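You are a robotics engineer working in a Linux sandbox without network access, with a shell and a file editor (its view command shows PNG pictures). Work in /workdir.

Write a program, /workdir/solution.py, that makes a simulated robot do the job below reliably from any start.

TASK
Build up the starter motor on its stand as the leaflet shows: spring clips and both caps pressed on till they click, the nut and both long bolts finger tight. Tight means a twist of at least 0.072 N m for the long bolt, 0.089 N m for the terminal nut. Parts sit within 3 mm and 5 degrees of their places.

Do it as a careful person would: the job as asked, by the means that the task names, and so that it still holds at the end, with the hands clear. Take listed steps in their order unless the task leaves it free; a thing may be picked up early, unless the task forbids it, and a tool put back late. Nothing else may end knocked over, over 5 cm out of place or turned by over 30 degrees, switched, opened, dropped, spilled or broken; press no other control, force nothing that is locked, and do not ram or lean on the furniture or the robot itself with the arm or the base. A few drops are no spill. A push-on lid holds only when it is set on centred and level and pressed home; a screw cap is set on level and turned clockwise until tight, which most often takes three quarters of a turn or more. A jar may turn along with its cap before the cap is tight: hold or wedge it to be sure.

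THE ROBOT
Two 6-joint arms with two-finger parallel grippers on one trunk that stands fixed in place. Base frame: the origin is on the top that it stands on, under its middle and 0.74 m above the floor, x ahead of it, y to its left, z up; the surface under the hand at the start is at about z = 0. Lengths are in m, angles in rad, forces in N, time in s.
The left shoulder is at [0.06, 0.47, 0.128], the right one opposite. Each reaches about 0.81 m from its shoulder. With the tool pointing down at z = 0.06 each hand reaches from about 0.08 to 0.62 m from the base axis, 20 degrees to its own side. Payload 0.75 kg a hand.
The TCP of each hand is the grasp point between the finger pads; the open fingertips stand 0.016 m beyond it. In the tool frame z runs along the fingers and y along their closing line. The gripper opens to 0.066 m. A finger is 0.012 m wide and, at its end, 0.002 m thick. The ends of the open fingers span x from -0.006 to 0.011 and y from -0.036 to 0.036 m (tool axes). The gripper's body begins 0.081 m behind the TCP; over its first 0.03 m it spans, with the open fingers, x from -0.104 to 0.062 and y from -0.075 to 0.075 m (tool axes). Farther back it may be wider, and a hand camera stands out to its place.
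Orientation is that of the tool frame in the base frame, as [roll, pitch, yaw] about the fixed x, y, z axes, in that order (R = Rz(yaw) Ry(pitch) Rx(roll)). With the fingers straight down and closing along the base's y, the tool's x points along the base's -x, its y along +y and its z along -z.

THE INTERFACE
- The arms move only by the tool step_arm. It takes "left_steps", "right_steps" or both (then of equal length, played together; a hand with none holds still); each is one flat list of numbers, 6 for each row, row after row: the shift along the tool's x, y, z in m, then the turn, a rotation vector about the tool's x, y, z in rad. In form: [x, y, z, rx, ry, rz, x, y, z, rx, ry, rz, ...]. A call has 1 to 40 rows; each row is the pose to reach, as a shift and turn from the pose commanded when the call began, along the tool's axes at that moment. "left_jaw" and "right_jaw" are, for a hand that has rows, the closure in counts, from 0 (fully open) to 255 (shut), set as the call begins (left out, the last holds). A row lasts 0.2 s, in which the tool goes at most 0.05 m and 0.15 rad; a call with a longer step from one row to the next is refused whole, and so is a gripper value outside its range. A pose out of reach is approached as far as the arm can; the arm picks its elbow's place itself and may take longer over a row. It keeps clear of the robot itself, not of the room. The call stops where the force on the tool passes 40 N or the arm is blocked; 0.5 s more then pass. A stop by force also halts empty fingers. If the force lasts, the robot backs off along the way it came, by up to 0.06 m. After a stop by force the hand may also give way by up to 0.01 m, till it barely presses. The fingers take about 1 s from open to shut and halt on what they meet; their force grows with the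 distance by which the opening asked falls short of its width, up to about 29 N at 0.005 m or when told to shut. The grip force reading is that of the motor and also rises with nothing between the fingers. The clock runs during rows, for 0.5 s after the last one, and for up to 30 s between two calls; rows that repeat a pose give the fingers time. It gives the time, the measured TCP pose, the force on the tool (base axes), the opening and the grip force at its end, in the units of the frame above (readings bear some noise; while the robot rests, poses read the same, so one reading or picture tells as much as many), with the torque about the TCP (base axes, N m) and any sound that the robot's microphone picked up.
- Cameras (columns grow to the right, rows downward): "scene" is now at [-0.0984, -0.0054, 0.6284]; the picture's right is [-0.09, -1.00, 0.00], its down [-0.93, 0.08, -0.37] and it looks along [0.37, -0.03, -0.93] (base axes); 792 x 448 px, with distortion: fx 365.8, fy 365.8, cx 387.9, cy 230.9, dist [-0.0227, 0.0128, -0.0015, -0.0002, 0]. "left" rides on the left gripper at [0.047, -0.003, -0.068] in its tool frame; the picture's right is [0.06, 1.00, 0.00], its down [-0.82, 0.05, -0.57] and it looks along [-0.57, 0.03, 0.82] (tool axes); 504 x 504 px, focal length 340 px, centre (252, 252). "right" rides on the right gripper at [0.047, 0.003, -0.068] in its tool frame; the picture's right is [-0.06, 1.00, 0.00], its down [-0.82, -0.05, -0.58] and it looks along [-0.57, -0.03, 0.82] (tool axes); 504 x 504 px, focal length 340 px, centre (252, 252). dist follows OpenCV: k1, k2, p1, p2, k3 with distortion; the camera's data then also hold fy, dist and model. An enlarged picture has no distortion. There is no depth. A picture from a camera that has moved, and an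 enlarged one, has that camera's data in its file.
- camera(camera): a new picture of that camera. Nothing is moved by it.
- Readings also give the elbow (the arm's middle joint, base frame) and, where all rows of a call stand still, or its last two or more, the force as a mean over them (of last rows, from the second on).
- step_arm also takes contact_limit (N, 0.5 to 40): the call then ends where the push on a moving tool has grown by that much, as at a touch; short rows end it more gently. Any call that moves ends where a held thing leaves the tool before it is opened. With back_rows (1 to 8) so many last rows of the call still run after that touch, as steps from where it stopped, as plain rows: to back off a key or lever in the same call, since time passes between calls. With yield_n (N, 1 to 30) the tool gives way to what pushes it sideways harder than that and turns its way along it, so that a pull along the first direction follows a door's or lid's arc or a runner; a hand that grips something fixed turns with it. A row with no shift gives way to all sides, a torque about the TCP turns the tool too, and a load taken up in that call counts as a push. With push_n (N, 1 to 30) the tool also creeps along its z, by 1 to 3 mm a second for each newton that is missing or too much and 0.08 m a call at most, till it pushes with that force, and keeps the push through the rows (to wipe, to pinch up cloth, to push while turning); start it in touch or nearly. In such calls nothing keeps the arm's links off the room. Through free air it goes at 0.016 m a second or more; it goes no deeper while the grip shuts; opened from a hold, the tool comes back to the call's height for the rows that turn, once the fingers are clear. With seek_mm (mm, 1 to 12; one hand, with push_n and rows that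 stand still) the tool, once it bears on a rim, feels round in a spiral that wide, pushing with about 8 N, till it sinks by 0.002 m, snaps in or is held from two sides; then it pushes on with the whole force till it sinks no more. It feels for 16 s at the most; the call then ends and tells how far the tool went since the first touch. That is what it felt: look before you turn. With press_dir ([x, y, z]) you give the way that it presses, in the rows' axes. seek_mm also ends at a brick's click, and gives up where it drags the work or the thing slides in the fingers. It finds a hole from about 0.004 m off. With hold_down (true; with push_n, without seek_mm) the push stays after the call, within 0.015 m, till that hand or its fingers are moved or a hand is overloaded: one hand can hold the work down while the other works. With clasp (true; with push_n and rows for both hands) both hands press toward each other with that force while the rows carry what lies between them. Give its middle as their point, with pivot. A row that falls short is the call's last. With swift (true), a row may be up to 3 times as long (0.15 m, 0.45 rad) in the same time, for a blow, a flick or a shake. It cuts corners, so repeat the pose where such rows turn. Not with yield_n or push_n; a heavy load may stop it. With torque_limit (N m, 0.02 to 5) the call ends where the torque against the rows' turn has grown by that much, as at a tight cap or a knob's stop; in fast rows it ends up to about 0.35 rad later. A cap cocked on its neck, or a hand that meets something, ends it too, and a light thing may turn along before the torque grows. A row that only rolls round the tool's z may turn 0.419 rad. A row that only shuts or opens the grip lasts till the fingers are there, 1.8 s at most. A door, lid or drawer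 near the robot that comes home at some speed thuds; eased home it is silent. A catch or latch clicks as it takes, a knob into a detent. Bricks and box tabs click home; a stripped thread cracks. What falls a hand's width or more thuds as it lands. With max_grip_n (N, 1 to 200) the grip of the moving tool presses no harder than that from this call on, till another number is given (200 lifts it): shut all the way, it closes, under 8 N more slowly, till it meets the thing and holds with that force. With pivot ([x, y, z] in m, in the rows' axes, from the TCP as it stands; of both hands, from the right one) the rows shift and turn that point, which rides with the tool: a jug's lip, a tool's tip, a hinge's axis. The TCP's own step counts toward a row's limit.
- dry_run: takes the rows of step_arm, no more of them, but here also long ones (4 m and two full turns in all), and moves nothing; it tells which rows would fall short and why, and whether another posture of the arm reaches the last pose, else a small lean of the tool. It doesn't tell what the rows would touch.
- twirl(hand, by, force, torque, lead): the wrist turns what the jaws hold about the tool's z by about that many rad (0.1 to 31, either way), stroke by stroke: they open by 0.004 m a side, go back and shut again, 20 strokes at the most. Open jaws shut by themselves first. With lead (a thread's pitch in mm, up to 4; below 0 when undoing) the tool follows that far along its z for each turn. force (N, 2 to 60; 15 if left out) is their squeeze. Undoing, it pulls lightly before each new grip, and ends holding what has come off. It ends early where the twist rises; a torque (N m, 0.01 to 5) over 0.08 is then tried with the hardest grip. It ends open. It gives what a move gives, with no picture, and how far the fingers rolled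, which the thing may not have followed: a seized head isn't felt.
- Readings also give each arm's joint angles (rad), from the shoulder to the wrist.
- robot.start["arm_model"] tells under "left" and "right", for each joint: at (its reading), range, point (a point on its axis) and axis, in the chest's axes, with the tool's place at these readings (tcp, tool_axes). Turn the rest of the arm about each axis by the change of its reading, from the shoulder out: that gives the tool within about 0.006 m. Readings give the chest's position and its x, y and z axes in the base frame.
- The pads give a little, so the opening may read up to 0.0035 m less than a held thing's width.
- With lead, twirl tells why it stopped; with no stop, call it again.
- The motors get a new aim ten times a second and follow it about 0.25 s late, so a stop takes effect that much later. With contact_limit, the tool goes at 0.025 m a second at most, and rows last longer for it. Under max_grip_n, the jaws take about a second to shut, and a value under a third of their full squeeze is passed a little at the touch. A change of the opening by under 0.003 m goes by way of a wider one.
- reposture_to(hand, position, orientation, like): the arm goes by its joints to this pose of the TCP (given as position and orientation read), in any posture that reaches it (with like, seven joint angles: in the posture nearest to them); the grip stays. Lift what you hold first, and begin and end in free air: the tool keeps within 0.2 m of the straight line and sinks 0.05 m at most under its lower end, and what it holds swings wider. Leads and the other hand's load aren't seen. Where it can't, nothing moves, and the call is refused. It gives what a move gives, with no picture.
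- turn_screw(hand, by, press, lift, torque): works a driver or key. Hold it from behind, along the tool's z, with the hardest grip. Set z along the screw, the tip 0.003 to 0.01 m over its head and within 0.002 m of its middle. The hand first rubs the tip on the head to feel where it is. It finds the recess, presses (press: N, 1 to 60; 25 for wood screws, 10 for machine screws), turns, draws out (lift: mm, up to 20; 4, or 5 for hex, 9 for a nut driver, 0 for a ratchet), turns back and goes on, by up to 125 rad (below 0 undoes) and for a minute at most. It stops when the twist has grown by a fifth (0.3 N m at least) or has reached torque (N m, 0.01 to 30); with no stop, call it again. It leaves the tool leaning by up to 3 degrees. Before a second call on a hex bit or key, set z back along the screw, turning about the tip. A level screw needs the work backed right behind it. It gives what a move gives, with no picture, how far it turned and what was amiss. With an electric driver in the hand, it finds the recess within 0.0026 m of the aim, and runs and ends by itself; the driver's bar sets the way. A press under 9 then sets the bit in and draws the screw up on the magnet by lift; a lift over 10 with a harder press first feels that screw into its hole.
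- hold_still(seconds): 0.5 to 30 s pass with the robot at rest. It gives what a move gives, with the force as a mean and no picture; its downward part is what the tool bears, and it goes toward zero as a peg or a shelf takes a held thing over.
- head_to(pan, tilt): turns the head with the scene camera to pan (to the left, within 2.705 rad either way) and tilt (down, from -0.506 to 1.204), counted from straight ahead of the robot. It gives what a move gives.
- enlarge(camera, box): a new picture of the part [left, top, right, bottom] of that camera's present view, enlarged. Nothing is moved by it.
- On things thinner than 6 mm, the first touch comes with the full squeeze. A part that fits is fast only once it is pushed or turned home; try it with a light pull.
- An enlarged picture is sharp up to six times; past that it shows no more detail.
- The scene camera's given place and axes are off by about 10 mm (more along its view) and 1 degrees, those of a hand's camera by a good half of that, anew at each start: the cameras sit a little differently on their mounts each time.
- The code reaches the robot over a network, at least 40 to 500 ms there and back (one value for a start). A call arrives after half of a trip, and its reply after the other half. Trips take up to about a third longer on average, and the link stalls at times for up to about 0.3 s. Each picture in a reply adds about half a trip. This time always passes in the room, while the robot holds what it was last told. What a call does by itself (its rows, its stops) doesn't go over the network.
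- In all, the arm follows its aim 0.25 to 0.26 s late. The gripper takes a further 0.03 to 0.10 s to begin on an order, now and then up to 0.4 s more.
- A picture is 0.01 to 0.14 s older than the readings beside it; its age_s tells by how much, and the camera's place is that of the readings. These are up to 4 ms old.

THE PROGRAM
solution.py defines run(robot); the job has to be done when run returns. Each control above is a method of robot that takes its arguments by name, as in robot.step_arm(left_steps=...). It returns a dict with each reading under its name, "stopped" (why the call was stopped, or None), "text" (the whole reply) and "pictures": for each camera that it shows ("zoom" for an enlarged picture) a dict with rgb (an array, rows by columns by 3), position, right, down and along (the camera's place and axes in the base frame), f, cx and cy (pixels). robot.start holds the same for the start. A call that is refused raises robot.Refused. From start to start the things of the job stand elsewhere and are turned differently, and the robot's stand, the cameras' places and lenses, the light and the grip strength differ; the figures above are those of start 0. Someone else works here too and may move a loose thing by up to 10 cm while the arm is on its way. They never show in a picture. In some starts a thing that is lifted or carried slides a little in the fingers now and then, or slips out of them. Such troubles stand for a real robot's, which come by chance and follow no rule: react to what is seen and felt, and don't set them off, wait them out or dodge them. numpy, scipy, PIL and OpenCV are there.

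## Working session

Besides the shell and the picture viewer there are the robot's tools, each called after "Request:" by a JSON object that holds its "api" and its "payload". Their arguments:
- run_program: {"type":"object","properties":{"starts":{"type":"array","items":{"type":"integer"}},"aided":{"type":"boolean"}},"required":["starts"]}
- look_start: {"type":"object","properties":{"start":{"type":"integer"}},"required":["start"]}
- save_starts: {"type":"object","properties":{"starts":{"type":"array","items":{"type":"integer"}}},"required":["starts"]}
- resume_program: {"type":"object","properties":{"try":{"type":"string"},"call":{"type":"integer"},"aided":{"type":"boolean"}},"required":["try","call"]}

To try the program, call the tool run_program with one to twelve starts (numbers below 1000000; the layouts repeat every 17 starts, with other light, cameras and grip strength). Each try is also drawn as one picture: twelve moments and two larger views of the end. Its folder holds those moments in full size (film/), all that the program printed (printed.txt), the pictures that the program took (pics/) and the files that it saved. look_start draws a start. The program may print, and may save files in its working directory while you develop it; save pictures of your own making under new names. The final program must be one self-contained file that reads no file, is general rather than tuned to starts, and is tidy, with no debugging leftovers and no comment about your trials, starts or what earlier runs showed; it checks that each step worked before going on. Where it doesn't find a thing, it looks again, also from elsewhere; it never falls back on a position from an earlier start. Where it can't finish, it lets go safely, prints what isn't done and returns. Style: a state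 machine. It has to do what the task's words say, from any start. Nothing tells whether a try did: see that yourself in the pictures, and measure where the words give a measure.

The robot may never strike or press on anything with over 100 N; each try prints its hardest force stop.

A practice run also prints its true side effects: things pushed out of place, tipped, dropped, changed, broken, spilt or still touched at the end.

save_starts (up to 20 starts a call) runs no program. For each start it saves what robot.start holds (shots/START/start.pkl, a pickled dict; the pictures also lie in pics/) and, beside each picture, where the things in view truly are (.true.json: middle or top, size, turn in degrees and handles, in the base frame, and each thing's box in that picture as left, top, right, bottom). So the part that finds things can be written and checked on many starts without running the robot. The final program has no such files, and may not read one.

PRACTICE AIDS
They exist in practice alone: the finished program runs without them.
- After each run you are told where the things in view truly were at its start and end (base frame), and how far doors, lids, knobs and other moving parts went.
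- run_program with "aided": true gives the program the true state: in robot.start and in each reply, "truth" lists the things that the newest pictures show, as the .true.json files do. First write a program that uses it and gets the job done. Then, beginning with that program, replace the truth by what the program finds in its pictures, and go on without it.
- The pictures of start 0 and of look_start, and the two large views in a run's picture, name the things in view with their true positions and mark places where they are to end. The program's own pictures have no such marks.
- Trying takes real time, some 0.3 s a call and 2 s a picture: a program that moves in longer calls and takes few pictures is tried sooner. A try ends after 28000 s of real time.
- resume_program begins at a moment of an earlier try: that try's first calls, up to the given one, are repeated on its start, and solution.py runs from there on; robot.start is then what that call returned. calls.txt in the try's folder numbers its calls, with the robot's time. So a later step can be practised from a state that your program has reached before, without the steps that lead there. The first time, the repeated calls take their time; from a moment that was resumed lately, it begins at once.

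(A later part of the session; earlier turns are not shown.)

```bash
cd /workdir && ls && wc -l src/* tools/*
```

```text
exp1.py
exp2.py
exp3.py
exp4.py
note.txt
pics
runs
shots
solution.py
src
start0
t0.py
t1.py
t10.py
t11.py
t12.py
t13.py
t2.py
t3.py
t4.py
t5.py
t6.py
t7.py
t8.py
t9.py
tools
    76 src/10_geom.py
   123 src/20_shape.py
    99 src/30_models.py
    92 src/35_parts.py
   232 src/40_vision.py
    65 src/45_room.py
   379 src/50_arm.py
   165 src/55_table.py
   142 src/58_hand.py
   383 src/60_job.py
    93 tools/ba.py
     3 tools/build.sh
     9 tools/ck.py
    15 tools/data.py
    82 tools/dev.py
    43 tools/dev0.py
     9 tools/dim_armature.pkl
     5 tools/dim_bolt.pkl
     3 tools/dim_brush.pkl
     4 tools/dim_cap.pkl
     3 tools/dim_clip.pkl
     8 tools/dim_collar.pkl
    15 tools/dim_cover.pkl
    28 tools/dim_holder.pkl
     4 tools/dim_housing.pkl
     5 tools/dim_nut.pkl
    11 tools/dim_pinion.pkl
    12 tools/dim_plate.pkl
     4 tools/dim_rack.pkl
     6 tools/dim_red.pkl
    39 tools/fake.py
    17 tools/fitpart.py
    16 tools/kin.py
    29 tools/lagfit.py
    27 tools/lib.py
     9 tools/mk.py
    31 tools/models.py
    12 tools/mont.py
     3 tools/n.sh
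    55 tools/parts.py
     2 tools/pp.py
    27 tools/rec.py
    19 tools/servo.py
    28 tools/show.py
  2432 total
```

```bash
cd /workdir && cat src/60_job.py
```

```text
# ---------------------------------------------------------------- the job

class Job:
    """A state machine: each state is a method that does one thing, checks it and names the next state."""

    ATTEMPTS = 8

    def __init__(self, robot):
        self.robot, self.table = robot, Table(robot)
        self.hands = {side: Hand(robot, side, self.table) for side in ("left", "right")}
        self.todo, self.failures = list(STEPS), 0
        self.hand, self.part, self.home = self.hands["left"], None, None
        self.grip = self.opening = self.turn = self.level = self.aim = self.misses = None

    @property
    def step(self):
        return self.todo[0]

    def run(self, state):
        while state:
            checkpoint(self, state)
            try:
                state = state()
            except (Trouble, self.robot.Refused, np.linalg.LinAlgError) as trouble:
                log("trouble", self, trouble)
                print(f"Trouble: {trouble}.")
                self.failures += 1
                state = None if self.failures > self.ATTEMPTS + 2 else self.recover
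        print("Not done: " + ", ".join(step.kind.name for step in self.todo) if self.todo else "The motor is built up.")

    # ------------------------------------------------------------ finding and taking a part

    def prepare(self):
        self.robot.head_to(pan=0, tilt=1.2)
        self.table.room.put("unseen", np.eye(4), [(200, 0, 300, 450, 0, 200)])
        for hand in self.hands.values():
            hand.regain_command()
            hand.park()
        del self.table.room.things["unseen"]
        return self.survey

    def survey(self):
        for hand in self.hands.values():
            hand.park()
        missing = self.table.survey([step.kind for step in self.todo])
        log("survey", self, missing)
        return self.choose

    def use(self, hand):
        """Makes this hand the working one, with the other one out of its way."""
        if self.hand is not hand:
            self.hand.park()
        self.hand = hand
        if not hand.calibrated:
            hand.calibrate()

    def choose(self):
        """Takes the part for the next step, and the hand on its side."""
        if not self.todo:
            return self.finish
        parts = [part for part in self.table.loose if part.kind is self.step.kind]
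        if not parts:
            raise Trouble(f"the {self.step.kind.name} is not to be seen")
        self.part = max(parts, key=lambda part: self.table.room.gap(part.T[None, :3, 3] + (0, 0, 10), (part, "table")))
        self.use(self.hands["left" if self.part.T[1, 3] > 0 else "right"])
        return self.approach

    def best_turn(self, hold):
        """How well, and turned which way, the hand can set the part on its seat if it holds it so."""
        step, seat, ranked = self.step, self.table.seat(self.step), []
        for turn in np.radians(range(0, 360, step.kind.period if step.kind.period >= 180 else 30)):
            goal = seat @ flat(0, 0, 0, turn) @ inv(hold)
            facing = np.arctan2(-goal[1, 0], -goal[0, 0]) - yaw_of(self.table.stand)
            off = min([abs(wrap(facing - aim)) for aim in np.radians(step.aims)], default=0)
            q = self.hand.reach(flat(0, 0, step.entry + 15) @ goal) if off < 0.6 else None
            if q is not None and q[2] > 0.4:
                room = self.hand.gap(q, hand_points(self.hand.OPEN / 2), [*self.table.fitted.values(), "stand"])
                ranked.append((min(room, 15) / 5 - 5 * off - abs(q[5]) - abs(q[3]), turn))
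        return max(ranked, default=None)

    def best_grip(self):
        """The grip and the opening that leave the hand most room at the part and serve at its seat."""
        hand, kind, ranked = self.hand, self.part.kind, []
        for lean in (0, -0.2, 0.2, -0.4, 0.4)[:1 if kind.lean else None]:
            for turn in np.radians(kind.grips or range(0, 360, 30)):
                for spare in (20, 10):
                    grip, opening = kind.grip(turn, kind.lean + lean), min(kind.width + spare, hand.OPEN)
                    room = hand.clearance(self.part.T @ grip, opening, (self.part,))
                    if room is not None:
                        ranked.append((min(room, 8 + room / 10) - 10 * abs(lean) + spare / 5, grip, opening))
        for merit, grip, opening in sorted(ranked, key=lambda one: -one[0])[:30]:
            way = [hand.reach(flat(0, 0, rise) @ self.part.T @ grip) for rise in (35, 0)]
            if self.best_turn(inv(grip)) and not hand.objections(way):
                log("grips", self, merit, np.degrees(tilt_of(grip)), opening)
                return grip, opening
        raise Trouble(f"the {kind.name} is out of reach")

    def approach(self):
        """Goes over the part and finds it with the hand's camera."""
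        hand, part, kind = self.hand, self.part, self.part.kind
        doubt = spread(3, 3, 0.7, 1.5, 1.5, 8) if part.T[2, 3] > 2 else spread(3, 3, 0.25, 0.1, 0.1, 8)
        for _ in range(3):
            self.grip, self.opening = self.best_grip()
            hand.travel(flat(0, 0, max(40, kind.height - kind.tips + 10)) @ part.T @ self.grip, self.opening)
            before = part.T
            seen = hand.sight(hand.picture(), kind.shape, part.T, doubt, self.table.screens(part), kind.turns(10), least=0.42)
            if seen is None:
                raise Trouble(f"the {kind.name} is not where it was")
            turn = wrap(yaw_of(seen) - yaw_of(before), np.radians(kind.period)) if kind.period else 0
            self.table.put(part, seen @ flat(0, 0, 0, wrap(yaw_of(before) + turn - yaw_of(seen))))
            log("part", self, before, part.T)
            if abs(turn) < 0.25 and np.linalg.norm((part.T - before)[:2, 3]) < 6:
                return self.grasp
        raise Trouble(f"the {kind.name} is not clearly seen")

    def grasp(self):
        hand, part = self.hand, self.part
        hand.lower(part.T @ self.grip)
        hand.relax(jaw=0)
        log("grasped", self, hand.width)
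        if not hand.spans(part.kind):
            raise Trouble(f"the fingers missed the {part.kind.name}")
        hand.gripped = inv(hand.tool) @ part.T
        hand.gripped[1, 3] = inv(self.grip)[1, 3]
        hand.carry(part, hand.gripped)
        self.table.forget(part)
        if part.T[2, 3] < 10:
            self.home = part.T
        hand.rise(self.step.entry + 10 if part.T[2, 3] > 10 else 65 if part.kind.lean else 30)
        hand.check_held(hand.picture())
        return self.bring

    # ------------------------------------------------------------ fitting it

    def goal(self, rise=0.0):
        """The tool pose that has the held part so far over its seat."""
        return flat(*self.aim, rise) @ self.table.seat(self.step) @ flat(0, 0, 0, self.turn) @ inv(self.hand.hold)

    def height(self):
        """How far over its seat the held part is."""
        return -self.hand.miss(self.goal())[2]

    def bring(self):
        """Carries the part over its seat, turned the way that suits the hand best."""
        best = self.best_turn(self.hand.hold)
        if best is None:
            raise Trouble(f"the place of the {self.step.kind.name} is out of reach")
        self.turn, self.level, self.misses, self.aim = best[1], self.step.entry, [], np.zeros(2)
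        self.hand.travel(self.goal(self.level + 8))
        self.hand.heard = ""
        return self.align

    def align(self):
        """Lines the part up with its seat by what the camera shows of both."""
        hand, base = self.hand, self.table.base_of(self.step)
        for _ in range(3):
            view = hand.picture()
            hand.check_held(view)
            hand.sight_motor(view)
            if base:
                seen = hand.sight(view, base.kind.shape, base.T, spread(0.3, 0.3, 0.1, 0.1, 0.1, 0.4), self.table.screens(base))
                if seen is not None:
                    self.table.put(base, flat(*seen[:2, 3], base.T[2, 3], yaw_of(seen)))
            goal = self.goal(self.level + 4)
            off, turn = hand.miss(goal), rotvec(goal @ inv(hand.tool))
            log("align", self, off, np.degrees(turn))
            if np.hypot(*off[:2]) < 2.5 and abs(off[2]) < 6 and np.linalg.norm(turn) < 0.035:
                break
            hand.move(goal, pace=4)
        return self.insert

    def insert(self):
        """Lowers the part by stages, and stops where it does not follow."""
        hand, step = self.hand, self.step
        above, first = self.goal(self.level + 2), max(self.level - 4.5, step.proud)
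        hand.move(above, pace=3)
        hand.settle(above)
        log("entry", self, hand.miss(above))
        for rise in np.linspace(first, step.proud, int((first - step.proud) / 7 + 1.9)):
            last = rise <= step.proud
            hand.move(self.goal(rise), pace=3.5, push=0)
            log("stage", self, rise, hand.miss(self.goal(rise)))
            if (1.2 if last else 2.8) < self.height() - rise < 6.5:
                hand.move(self.goal(rise), pace=3, push=3)
                log("pushed", self, rise, hand.miss(self.goal(rise)))
            if self.height() > rise + (step.drop if last else 2.8):
                return self.back_off
        if not hand.spans(step.kind):
            raise Trouble(f"the {step.kind.name} is no longer in the hand")
        return self.press if step.click else self.release

    def back_off(self):
        """The part bears on a rim: lifts it off, and aims where the opening most likely is."""
        hand, step = self.hand, self.step
        self.misses.append(self.aim - hand.miss(self.goal())[:2])
        if len(self.misses) > 7:
            raise Trouble(f"the {step.kind.name} does not go in")
        self.level = self.height() if self.height() < step.entry - 10 else max(self.height(), step.entry)
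        places = np.mgrid[-2:2.1:0.2, -2:2.1:0.2].reshape(2, -1).T
        chance = np.exp(-0.5 * (places ** 2).sum(1) / 0.7 ** 2)
        for miss in self.misses:
            chance *= 1 - 0.8 * np.exp(-0.5 * ((places - miss) ** 2).sum(1) / 0.5 ** 2)
        self.aim = places[chance.argmax()]
        log("missed", self, self.misses[-1], self.height(), self.aim)
        hand.move(self.goal(self.level + 4), pace=3)
        return self.align

    def press(self):
        """Presses the part home, ever harder, till it clicks."""
        hand = self.hand
        for force in (5, 8, 11, 14, 18, 23):
            if hand.clicked:
                break
            hand.move(flat(0, 0, -1) @ hand.tool, pace=3, push=force)
            log("pressed", self, force, hand.miss(self.goal()), hand.width, hand.heard)
        if not hand.clicked:
            hand.relax()
            pressed = self.height()
            hand.move(flat(0, 0, 8) @ hand.tool, pace=3, push=0)
            log("pulled", self, pressed, self.height())
            if self.height() > min(pressed, 2) + 2:
                return self.back_off
        return self.release

    def release(self):
        kind = self.part.kind
        self.hand.let_go(10)
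        self.hand.rise(max(35, kind.height - kind.tips + 10))
        return self.verify

    def offset(self, T):
        """How far a pose of the part lies beside its place and above it, and its lean and turn in degrees."""
        step = self.step
        U = inv(self.table.seat(step)) @ T
        turn = wrap(yaw_of(U), np.radians(step.kind.period)) if step.kind.period >= 180 else 0
        return np.hypot(*U[:2, 3]), U[2, 3], np.degrees(tilt_of(U)), np.degrees(abs(turn))

    def accept(self, seen):
        """If the part is seen in its place, notes it there and names the next state."""
        step, seat = self.step, self.table.seat(self.step)
        aside, above, lean, turn = self.offset(seen)
        if aside < 2.5 and -3.5 < above < 2.8 + step.proud * (not step.click) and lean < 4.5 and turn < 4.5:
            self.table.forget(self.part)
            self.table.put(self.part, flat(*(seat[:2, 3] + np.clip((seen - seat)[:2, 3], -1.2, 1.2)), seat[2, 3], yaw_of(seen)))
            return self.tighten if step.torque else self.book
        return None

    def verify(self):
        """Looks whether the part has stayed where the hand left it, and whether that is its place."""
        hand, part, step = self.hand, self.part, self.step
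        view = hand.picture()
        hand.sight_motor(view, [(part.kind.shape, part.T, 1.5)])
        expected = flat(*self.table.seat(step)[:3, 3] + (0, 0, step.proud * (not step.click)), yaw_of(part.T))
        seen = hand.sight(view, part.kind.shape, expected, spread(0.6, 0.6, 2.5, 1, 1, 2), self.table.screens(part), least=0.4)
        log("verify", self, self.table.seat(step), part.T, seen)
        return seen is not None and self.accept(seen) or self.inspect

    def tighten(self):
        """Screws the part down, stroke by stroke, with the hand on its axis."""
        hand, part, step, kind = self.hand, self.part, self.step, self.step.kind
        goals = [part.T @ upright(0, 0, step.proud + kind.tips + FINGERTIPS + 1, turn) for turn in np.radians(HEXAGON)]
        ways = [(q, goal) for goal in goals if (q := hand.reach(goal)) is not None]
        if not ways:
            raise Trouble(f"the {kind.name} is out of reach")
        first, last = hand.roll_range(ways[0][0])
        log("range", self, first, last)
        q, goal = min(ways, key=lambda way: (way[0][5] < first, way[0][5]))
        hand.travel(flat(0, 0, 25) @ goal, kind.width + 9)
        hand.lower(goal)
        rolled, tight = 0.0, False
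        while not tight:
            if rolled > 60:
                raise Trouble(f"the {kind.name} does not get tight")
            aim = flat(0, 0, -min(step.proud, rolled * step.pitch / 2 / np.pi)) @ goal @ flat(0, 0, 0, hand.q[5] - q[5])
            if np.linalg.norm(hand.miss(aim)) > 1.6:
                hand.move(aim, pace=3)
            hand.relax(jaw=0)
            log("gripped", self, hand.width, hand.miss(aim))
            if not hand.spans(kind):
                raise Trouble(f"the fingers missed the {kind.name}")
            if rolled == 0:
                hand.move(hand.tool, push=2)
            start = hand.q[5]
            tight = not hand.roll(last - start, 0.27, torque_limit=0.11) and self.wrench()
            rolled += max(hand.q[5] - start, 0.5)
            log("rolled", self, rolled, hand.miss(goal), hand.twist_felt * 100)
            hand.let_go(10)
            if not tight:
                hand.roll(-np.floor((hand.q[5] - first) / (np.pi / 3)) * np.pi / 3, 0.41)
        hand.rise(30)
        return self.check_tight

    def wrench(self):
        """Turns on by small steps; tells whether the twist rose well over what counts as tight."""
        hand, most = self.hand, 0.0
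        for _ in range(10):
            hand.roll(0.02, 0.02)
            most = max(most, hand.twist_felt)
            log("twisted", self, 100 * hand.twist_felt, hand.width)
            if most > self.step.torque + 0.07:
                break
        return most > self.step.torque + 0.035

    def check_tight(self):
        """A part that is tight has gone all the way down its thread."""
        hand, part = self.hand, self.part
        view = hand.picture()
        hand.sight_motor(view, [(part.kind.shape, part.T, 1.5)])
        seen = hand.sight(view, part.kind.shape, part.T, spread(0.4, 0.4, 2.5, 0.5, 0.5, 8), self.table.screens(part), part.kind.turns(10))
        log("verify", self, self.table.seat(self.step), part.T, seen)
        if seen is None or self.offset(seen)[1] > 3:
            raise Trouble(f"the {part.kind.name} is not screwed down")
        self.table.put(part, flat(*part.T[:3, 3], yaw_of(seen)))
        return self.book

    def book(self):
        self.table.fitted[self.todo.pop(0)] = self.part
        self.failures = 0
        return self.choose

    def finish(self):
        for hand in self.hands.values():
            hand.park()

    # ------------------------------------------------------------ after trouble

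    def recover(self):
        """Gets the hand clear, and takes the step up again from a state that fits."""
        hand, spent = self.hand, self.failures > self.ATTEMPTS
        if self.table.stand is None or not self.todo:
            return None if spent else self.prepare
        at_motor = np.linalg.norm((hand.tool - self.table.stand)[:2, 3]) < 110
        if hand.part and hand.spans(hand.part.kind):
            hand.rise(np.clip(self.step.entry + 10 - self.height(), 10, 150) if at_motor and self.misses is not None else 20)
            return self.put_back if spent or self.failures % 2 == 0 and not hand.part.kind.lean else self.bring
        hand.carry(None)
        if self.part not in self.table.loose:
            self.table.forget(self.part)
        hand.picture()
        hand.let_go(12)
        hand.rise(50)
        hand.picture()
        return self.finish if spent else self.inspect if at_motor and self.part else self.survey

    def put_back(self):
        """Sets the held part down where it was taken from."""
        hand, kind = self.hand, self.part.kind
        goals = [self.home @ flat(0, 0, 0, turn) @ inv(hand.hold) for turn in np.radians(range(0, 360, 30))]
        goal = max(goals, key=lambda goal: hand.clearance(goal, kind.width + 10) or -99)
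        hand.travel(flat(0, 0, 65 if kind.lean else 30) @ goal)
        hand.lower(flat(0, 0, 2) @ goal)
        hand.move(goal, pace=3, push=3)
        hand.let_go(10)
        self.table.loose.append(self.part)
        hand.rise(max(35, kind.height - kind.tips + 10))
        return self.finish if self.failures > self.ATTEMPTS else self.survey

    def inspect(self):
        """Looks at the seat from two sides. A part that sits askew there is taken again."""
        hand, part, step = self.hand, self.part, self.step
        seat, views = self.table.seat(step), []
        inward = np.radians(step.aims[0]) + yaw_of(self.table.stand) if step.aims else -hand.sign * 1.2
        for turn in (0.6, -0.6, 0, 1.3, -1.3):
            goal = hand.facing(apply(seat, (0, 0, part.kind.height)), 150, inward + turn, -0.15)
            q = hand.reach(goal)
            if len(views) < 2 and q is not None and hand.gap(q, hand_points(hand.OPEN)) > 8:
                hand.travel(goal, hand.OPEN)
                views.append(hand.picture())
                hand.sight_motor(views[-1])
        others = self.table.screens(Part(part.kind, seat), part)
        fits = [locate(views, part.kind.shape, seat @ flat(0, 0, rise), doubt, others, part.kind.turns(15), tries=5)
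                for rise, doubt in ((step.proud, spread(0.8, 0.8, 3, 1.5, 1.5, 5)), (min(step.entry, 8), spread(3, 3, 5, 10, 10, 8)))
                if views]
        for fit in fits:
            log("inspected", self, fit.score, fit.count, inv(seat) @ fit.T)
        fit = max(fits, key=lambda fit: fit.score - 0.05 * (fit is not fits[0]), default=None)
        if fit is None or fit.score < 0.4:
            self.table.forget(part)
            return self.survey
        self.table.put(part, fit.T)
        return (hand.clicked or not step.click) and self.accept(fit.T) or self.approach
```

```bash
cd /workdir && cat src/10_geom.py src/20_shape.py src/35_parts.py src/45_room.py
```

```text
import re
from contextlib import suppress
from dataclasses import dataclass
from functools import cached_property, lru_cache

import cv2
import numpy as np
from scipy.spatial import ConvexHull
from scipy.spatial.transform import Rotation
from scipy.stats import siegelslopes


# ---------------------------------------------------------------- poses (lengths in mm)

def pose(at=(0, 0, 0), turn=(0, 0, 0)):
    """A 4 x 4 pose from a place and a rotation vector."""
    T = np.eye(4)
    T[:3, :3] = cv2.Rodrigues(np.array(turn, float))[0]
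    T[:3, 3] = at
    return T


def flat(x, y, z=0.0, yaw=0.0):
    return pose((x, y, z), (0, 0, yaw))


def inv(T):
    U = np.eye(4)
    U[:3, :3] = T[:3, :3].T
    U[:3, 3] = -T[:3, :3].T @ T[:3, 3]
    return U


def apply(T, points):
    return np.asarray(points, float) @ T[:3, :3].T + T[:3, 3]


def rotvec(R):
    return Rotation.from_matrix(R[:3, :3]).as_rotvec()


def twist(T):
    return np.r_[T[:3, 3], rotvec(T)]


def yaw_of(T):
    return float(np.arctan2(T[1, 0] - T[0, 1], T[0, 0] + T[1, 1]))


def tilt_of(T):
    return float(np.arccos(min(1.0, abs(T[2, 2]))))


def wrap(angle, period=2 * np.pi):
    return (angle + period / 2) % period - period / 2


def spread(*sizes):
    """A pose covariance from three lengths (mm) and three angles (degrees)."""
    return np.diag(np.r_[sizes[:3], np.radians(sizes[3:])] ** 2)


def carried(cov, T):
    """A pose covariance of frame B as one of frame A, where T is B as seen from A."""
    A = carry_over(T)
    return A @ cov @ A.T


def carry_over(T):
    """Maps a small shift and turn of frame B into frame A, where T is B as seen from A."""
    R, (x, y, z) = T[:3, :3], T[:3, 3]
    A = np.zeros((6, 6))
    A[:3, :3] = A[3:, 3:] = R
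    A[:3, 3:] = np.array([[0, -z, y], [z, 0, -x], [-y, x, 0]]) @ R
    return A


# ---------------------------------------------------------------- shapes

class Shape:
    """The edges of a thing, for finding it, and its solids, for telling what it hides."""

    def __init__(self, spacing=1.5):
        self.spacing = spacing
        self.points, self.tangents = np.zeros((0, 3)), np.zeros((0, 3))
        self.walls, self.tubes, self.blocks = [], [], []

    def _count(self, length, least):
        return max(least, int(length / self.spacing))

    def _add(self, points, tangents):
        self.points = np.vstack([self.points, points])
        self.tangents = np.vstack([self.tangents, tangents])

    def ring(self, r, z, at=(0, 0)):
        n = self._count(2 * np.pi * r, 16)
        a = (np.arange(n) + 0.5) * 2 * np.pi / n
        c, s, o = np.cos(a), np.sin(a), np.zeros(n)
        self._add(np.c_[at[0] + r * c, at[1] + r * s, z + o], np.c_[-s, c, o])

    def line(self, a, b):
        a, b = np.array(a, float), np.array(b, float)
        length = np.linalg.norm(b - a)
        n = self._count(length, 2)
        self._add(a + np.outer((np.arange(n) + 0.7) / (n + 0.4), b - a), np.tile((b - a) / length, (n, 1)))

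    def tube(self, r, z0, z1, bore=0.0, at=(0, 0), outline=True):
        self.tubes.append((at[0], at[1], z0, z1, bore, r))
        if outline:
            n = self._count(z1 - z0, 2)
            self.walls += [(at[0], at[1], z0 + (z1 - z0) * (i + 0.7) / (n + 0.4), r) for i in range(n)]

    def turned(self, rings=(), walls=(), fill=(), at=(0, 0)):
        """Adds a round body: its rings (r, z), its walls and its unseen fill (r, z0, z1 and any bore)."""
        for ring in rings:
            self.ring(*ring, at=at)
        for wall in walls:
            self.tube(*wall, at=at)
        for solid in fill:
            self.tube(*solid, at=at, outline=False)
        return self

    def hull(self, corners):
        self.blocks.append(np.unique(ConvexHull(corners).equations.round(6), axis=0))

    def prism(self, corners, z0, z1, edges="tbs"):
        """A convex upright prism; edges names which of its top, bottom and side edges show."""
        corners = [tuple(c) for c in corners]
        self.hull([c + (z,) for c in corners for z in (z0, z1)])
        for a, b in zip(corners, corners[1:] + corners[:1]):
            if "t" in edges:
                self.line(a + (z1,), b + (z1,))
            if "b" in edges:
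                self.line(a + (z0,), b + (z0,))
            if "s" in edges:
                self.line(a + (z0,), a + (z1,))

    def box(self, x0, x1, y0, y1, z0, z1, edges="tbs", yaw=0.0):
        corners = apply(flat(0, 0, 0, yaw), [(x0, y0, 0), (x1, y0, 0), (x1, y1, 0), (x0, y1, 0)])
        self.prism(corners[:, :2], z0, z1, edges)

    def hexagon(self, flats, z0, z1, at=(0, 0), edges="tbs", yaw=0.0):
        a = yaw + np.arange(6) * np.pi / 3
        self.prism(np.c_[np.cos(a), np.sin(a)] * flats / np.sqrt(3) + at, z0, z1, edges)

    def add(self, other, T):
        """Takes in another shape that stands upright at T."""
        T = flat(*T[:3, 3], yaw_of(T))
        R, t = T[:3, :3], T[:3, 3]
        self._add(apply(T, other.points), other.tangents @ R.T)
        self.walls += [(*apply(T, wall[:3]), wall[3]) for wall in other.walls]
        self.tubes += [(*apply(T, tube[:3]), tube[3] + t[2], *tube[4:]) for tube in other.tubes]
        self.blocks += [np.c_[faces[:, :3] @ R.T, faces[:, 3] - faces[:, :3] @ R.T @ t] for faces in other.blocks]

    def outside(self):
        """A few points on its outside."""
        a = np.arange(8) * np.pi / 4
        rims = [np.c_[x + r * np.cos(a), y + r * np.sin(a), z + 0 * a] for x, y, z0, z1, _, r in self.tubes for z in (z0, z1)]
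        return np.vstack(rims + [self.points[::len(self.points) // 30 + 1]])

    def edges(self, eye):
        """Points and directions of all edges, with the outlines of round walls as seen from eye."""
        if not self.walls:
            return self.points, self.tangents
        w = np.array(self.walls)
        to_eye = eye[:2] - w[:, :2]
        aside = np.arccos(np.clip(w[:, 3] / np.linalg.norm(to_eye, axis=1), -1, 1))
        heading = np.arctan2(to_eye[:, 1], to_eye[:, 0])
        rims = [np.c_[w[:, 0] + w[:, 3] * np.cos(a), w[:, 1] + w[:, 3] * np.sin(a), w[:, 2]]
                for a in (heading - aside, heading + aside)]
        return np.vstack([self.points] + rims), np.vstack([self.tangents, np.tile((0, 0, 1.0), (2 * len(w), 1))])

    def hides(self, points, eye, grow=-0.05):
        """Which points lie behind this thing as seen from eye, with its solids grown by so much."""
        ray = eye - points
        length = np.linalg.norm(ray, axis=1)
        ray = ray / length[:, None]
        ray[np.abs(ray) < 1e-9] = 1e-9
        hidden = np.zeros(len(points), bool)
        if self.tubes:
            x, y, z0, z1, bore, r = np.array(self.tubes).T[:, :, None]
            a, b = (z0 - grow - points[:, 2]) / ray[:, 2], (z1 + grow - points[:, 2]) / ray[:, 2]
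            enter, leave = np.maximum(np.minimum(a, b), 0), np.minimum(np.maximum(a, b), length)
            dx, dy, level = points[:, 0] - x, points[:, 1] - y, ray[:, 0] ** 2 + ray[:, 1] ** 2
            nearest = -(dx * ray[:, 0] + dy * ray[:, 1]) / level
            miss = dx ** 2 + dy ** 2 - nearest ** 2 * level

            def within(radius):
                half = np.sqrt(np.maximum(radius ** 2 - miss, 0) / level)
                return np.maximum(np.minimum(nearest + half, leave) - np.maximum(nearest - half, enter), 0)
            hidden |= (within(r + grow) - within(np.maximum(bore - grow, 0) * (bore > 0)) > 0.05).any(0)
        for faces in self.blocks:
            rate = ray @ faces[:, :3].T
            rate[np.abs(rate) < 1e-9] = 1e-9
            t = (grow - faces[:, 3] - points @ faces[:, :3].T) / rate
            enter = np.maximum(np.where(rate < 0, t, -np.inf).max(1), 0)
            hidden |= np.minimum(np.where(rate > 0, t, np.inf).min(1), length) - enter > 0.05
        return hidden



FINGERTIPS = 15.5


@dataclass(frozen=True, eq=False)
class Kind:
    """What is known of a kind of part."""
    name: str
    shape: Shape
    radius: float
    height: float
    tint: tuple                 # see View.tint
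    width: float                # between the fingers
    tips: float                 # height of the fingertips on it
    period: float = 0           # degrees after which it looks the same again; 0 if it is round
    grips: tuple = ()           # the hand's turns on it in degrees, where not any will do
    aside: float = 0.0          # how far from its axis it is gripped
    across: float = 2.0         # where it lies across the fingers
    lean: float = 0.0           # tall parts are held aslant, or the arm could not lift them over the motor
    weight: float = 0.0         # N
    extras: tuple = ()          # blocks that stand out of its round body, see Room.put

    @property
    def blocks(self):
        return ((0, 0, 0, 0, self.radius, self.height),) + self.extras

    def turns(self, step):
        """Yaws, step degrees apart, that cover all its looks."""
        return np.radians(np.arange(0, self.period or 1, step))

    def grip(self, turn, lean):
        """The tool's pose on the part, with the hand turned and leaning so."""
        T = flat(0, 0, 0, turn) @ upright(0, self.aside, 0, 0, lean) @ pose((-self.across, 0, -FINGERTIPS))
        return flat(0, 0, self.tips - apply(T, [(9, 0, FINGERTIPS), (-1, 0, FINGERTIPS), (-6, 0, 13)])[:, 2].min()) @ T


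HEXAGON = (0, 60, 120, 180, 240, 300)
pinion = Kind("drive pinion", PINION, 20, 43, (0.25, -0.15, -0.55), 20, 33.5)
plate = Kind("centre plate", PLATE, 31.5, 10, (0.21, 0.13, -0.25), 21, 11.5, extras=((0, 0, 0, 0, 10.5, 19),))
housing = Kind("field housing", HOUSING, 35, 64, (0.1, 0.07, -0.8), 3, 55, aside=33.5, weight=4)
armature = Kind("armature", ARMATURE, 5, 178, (0.2, 0.05, -0.3), 24.7, 139, lean=-0.28, weight=4,
                extras=((0, 0, 0, 0, 24.5, 128), (0, 0, 0, 0, 12.5, 156)))
holder = Kind("brush holder", HOLDER, 35, 16, (0.37, -0.11, -0.64), 57, 10, 360, (45, 135, 225, 315),
              extras=((0, 0, 43, 0, 8, 8), (0, -45, 0, 17, 9, 8)))
nut = Kind("terminal nut", NUT, 8, 16, (0.29, -0.22, -0.38), 13, 5, 60, HEXAGON, across=1.0)
brush = Kind("brush", BRUSH, 7, 16, (0.36, -0.02, -0.55), 8, 10.5, 180, (0, 180), across=0.0)
clip = Kind("spring clip", CLIP, 10, 24, (-0.02, 0.27, -0.4), 16.3, 10, 180, (0, 180), across=1.0)
collar = Kind("thrust collar", COLLAR, 9.5, 7, (0.31, -0.23, -0.1), 19, 2)
cover = Kind("end cover", COVER, 35.5, 32, (0.21, 0.13, -0.2), 22, 35, 180, extras=((0, 0, 43, 0, 7.5, 32), (0, 0, 0, 0, 11, 46)))
bolt = Kind("long bolt", BOLT, 6.5, 117, (0.2, -0.15, -0.2), 10, 110.5, 60, HEXAGON, lean=-0.28)
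red_cap = Kind("red cap", RED_CAP, 7.5, 17, (0.98, 0.04, -0.57), 15, 8)
grey_cap = Kind("grey cap", GREY_CAP, 13.5, 11, (0.18, 0.14, 0.0), 26.8, 3.5)
RACK_HOLES = ((armature, 39), (bolt, -18), (bolt, -58))


@dataclass(frozen=True, eq=False)
class Step:
    """One part of the leaflet and how it goes on."""
    kind: Kind
    on: Kind                    # the part that gives it its place; None for the stand
    seat: tuple                 # x, y, z and yaw on that part
    entry: float                # how far above its seat it may first touch
    aims: tuple = ()            # the ways that the hand may face there in degrees, where not any will do
    proud: float = 0.0          # how far above its seat it rests before it is pressed or screwed home
    drop: float = 2.2           # from how far above that it finds its way alone
    click: bool = False
    torque: float = 0.0         # N m that count as tight
    pitch: float = 0.0


def in_boxes(kind, radius, entry, **more):
    """One step for each brush box; the hand looks inward, or the shaft would hide the box."""
    return [Step(kind, holder, (radius * np.cos(a), radius * np.sin(a), 8, a), entry, (np.degrees(a) + 180,), **more)
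            for a in BOX_TURNS]


STEPS = [
    Step(pinion, None, (0, 0, 34, 0), 48),
    Step(plate, None, (0, 0, 77.6, 0), 5),
    Step(housing, None, (0, 0, 81.6, 0), 16),
    Step(armature, None, (0, 0, 12.2, 0), 133),
    Step(holder, None, (0, 0, 140.8, 0), 51),
    Step(nut, None, (*BIG_STUD, 147.4, 0), 15, proud=5, torque=0.089, pitch=0.9),
    *in_boxes(brush, 20.1, 8.5, drop=4.5),
    *in_boxes(clip, 21.3, 17, proud=3.5, click=True),
    Step(collar, armature, (0, 0, 156.7, 0), 22, (0, -90, 180, 90), drop=4),
    Step(cover, holder, (0, 0, 8.3, 0), 42),
    *(Step(bolt, cover, (*at, -75.2, 0), 108, proud=5.2, torque=0.072, pitch=0.8) for at in EARS),
    Step(red_cap, None, (*SMALL_STUD, 141.3, 0), 10, proud=3.5, click=True),
    Step(grey_cap, cover, (0, 0, 36.2, 0), 10, proud=3, click=True),
]


# ---------------------------------------------------------------- room to move in

def fingers(width):
    """The two fingers at this opening, in the tool frame."""
    shape = Shape(1.0)
    for side in (1, -1):
        near, far, outer, back, inner, *root = (np.array(
            [(9.04, 0, 15.3), (-0.56, -0.08, 15), (9.04, 1.35, 16.3), (15.31, 15.11, -15), (-13.23, 3.51, -20),
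             (-0.56, 1.35, 16), (-11.5, 15, -15), (16, 3.5, -20), (-25, 7, -55), (22, 7, -55), (-25, 35, -50), (23, 35, -50)])
            + (0, width / 2, 0)) * (1, side, 1)
        for a, b in ((near, far), (outer, back), (far, inner)):
            shape.line(a, b)
        shape.hull([near, far, outer, back, inner] + root)
    return shape


@lru_cache(maxsize=None)
def hand_points(width):
    """Points on the outside of the hand at this opening, in the tool frame."""
    points = []
    for z in (16, 10, 3, -5, -15, -26, -37, -48, -62):
        back = 16 - z
        xs = np.linspace(np.clip(-0.6 - 0.36 * back, -25, -6), min(9 + 0.25 * back, 26), 3 + (back > 12) + (back > 40))
        ys = np.linspace(0.1 * back, min(1.4 + 0.44 * back, 28), 2 + (back > 25)) + width / 2
        points += [(x, side * y, z) for x in xs for y in ys for side in (1, -1)]
    rail, camera, housing, motor = (-22, 22, 76, -76, -102), (22, 62, 10, -70, -92), (-113, -40, 24, -97, -138), (-40, 26, 26, -88, -160)
    for x0, x1, half, low, high in (rail, camera, housing, motor):
        xs, ys, zs = (np.linspace(a, b, int(abs(b - a) / 12) + 2) for a, b in ((x0, x1), (-half, half), (low, high)))
        points += [(x, y, low) for x in xs for y in ys]
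        points += [(x, y, z) for z in zs[:0:-2] for x in xs for y in ys if x in (x0, x1) or abs(y) == half]
    return np.array(points, float)


class Room:
    """What stands on the table, each thing as a few upright blocks with rounded corners."""

    def __init__(self):
        self.things = {}

    def put(self, name, T, blocks):
        """Each block is x, y, half length, half width, corner radius and top, in the thing's frame."""
        rows = [np.r_[apply(T, (x, y, 0))[:2], yaw_of(T), hx, hy, r, top + T[2, 3]] for x, y, hx, hy, r, top in blocks]
        self.things[name] = np.array(rows)

    def gap(self, points, without=()):
        """The least distance from the points to anything but the things named."""
        blocks = np.vstack([rows for name, rows in self.things.items() if name not in without])
        low, high = points.min(0) - 40, points.max(0) + 40
        size = np.hypot(blocks[:, 3], blocks[:, 4])[:, None] + blocks[:, 5:6]
        blocks = blocks[((blocks[:, :2] + size > low[:2]) & (blocks[:, :2] - size < high[:2])).all(1) & (blocks[:, 6] > low[2])]
        if not len(blocks):
            return 40.0
        x, y, yaw, hx, hy, r, top = blocks.T[:, :, None]
        dx, dy, c, s = points[:, 0] - x, points[:, 1] - y, np.cos(yaw), np.sin(yaw)
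        u, v = np.abs(c * dx + s * dy) - hx, np.abs(c * dy - s * dx) - hy
        aside = np.hypot(np.maximum(u, 0), np.maximum(v, 0)) + np.minimum(np.maximum(u, v), 0) - r
        above = points[:, 2] - top
        gaps = np.hypot(np.maximum(aside, 0), np.maximum(above, 0)) + np.minimum(np.maximum(aside, above), 0)
        return min(40.0, float(gaps.min()))

    def screens(self, point, eye, without=()):
        """Whether the point lies in or behind something, as seen from eye."""
        return self.gap(np.linspace(point, point + 0.7 * (eye - point), 90), without) < 0
```

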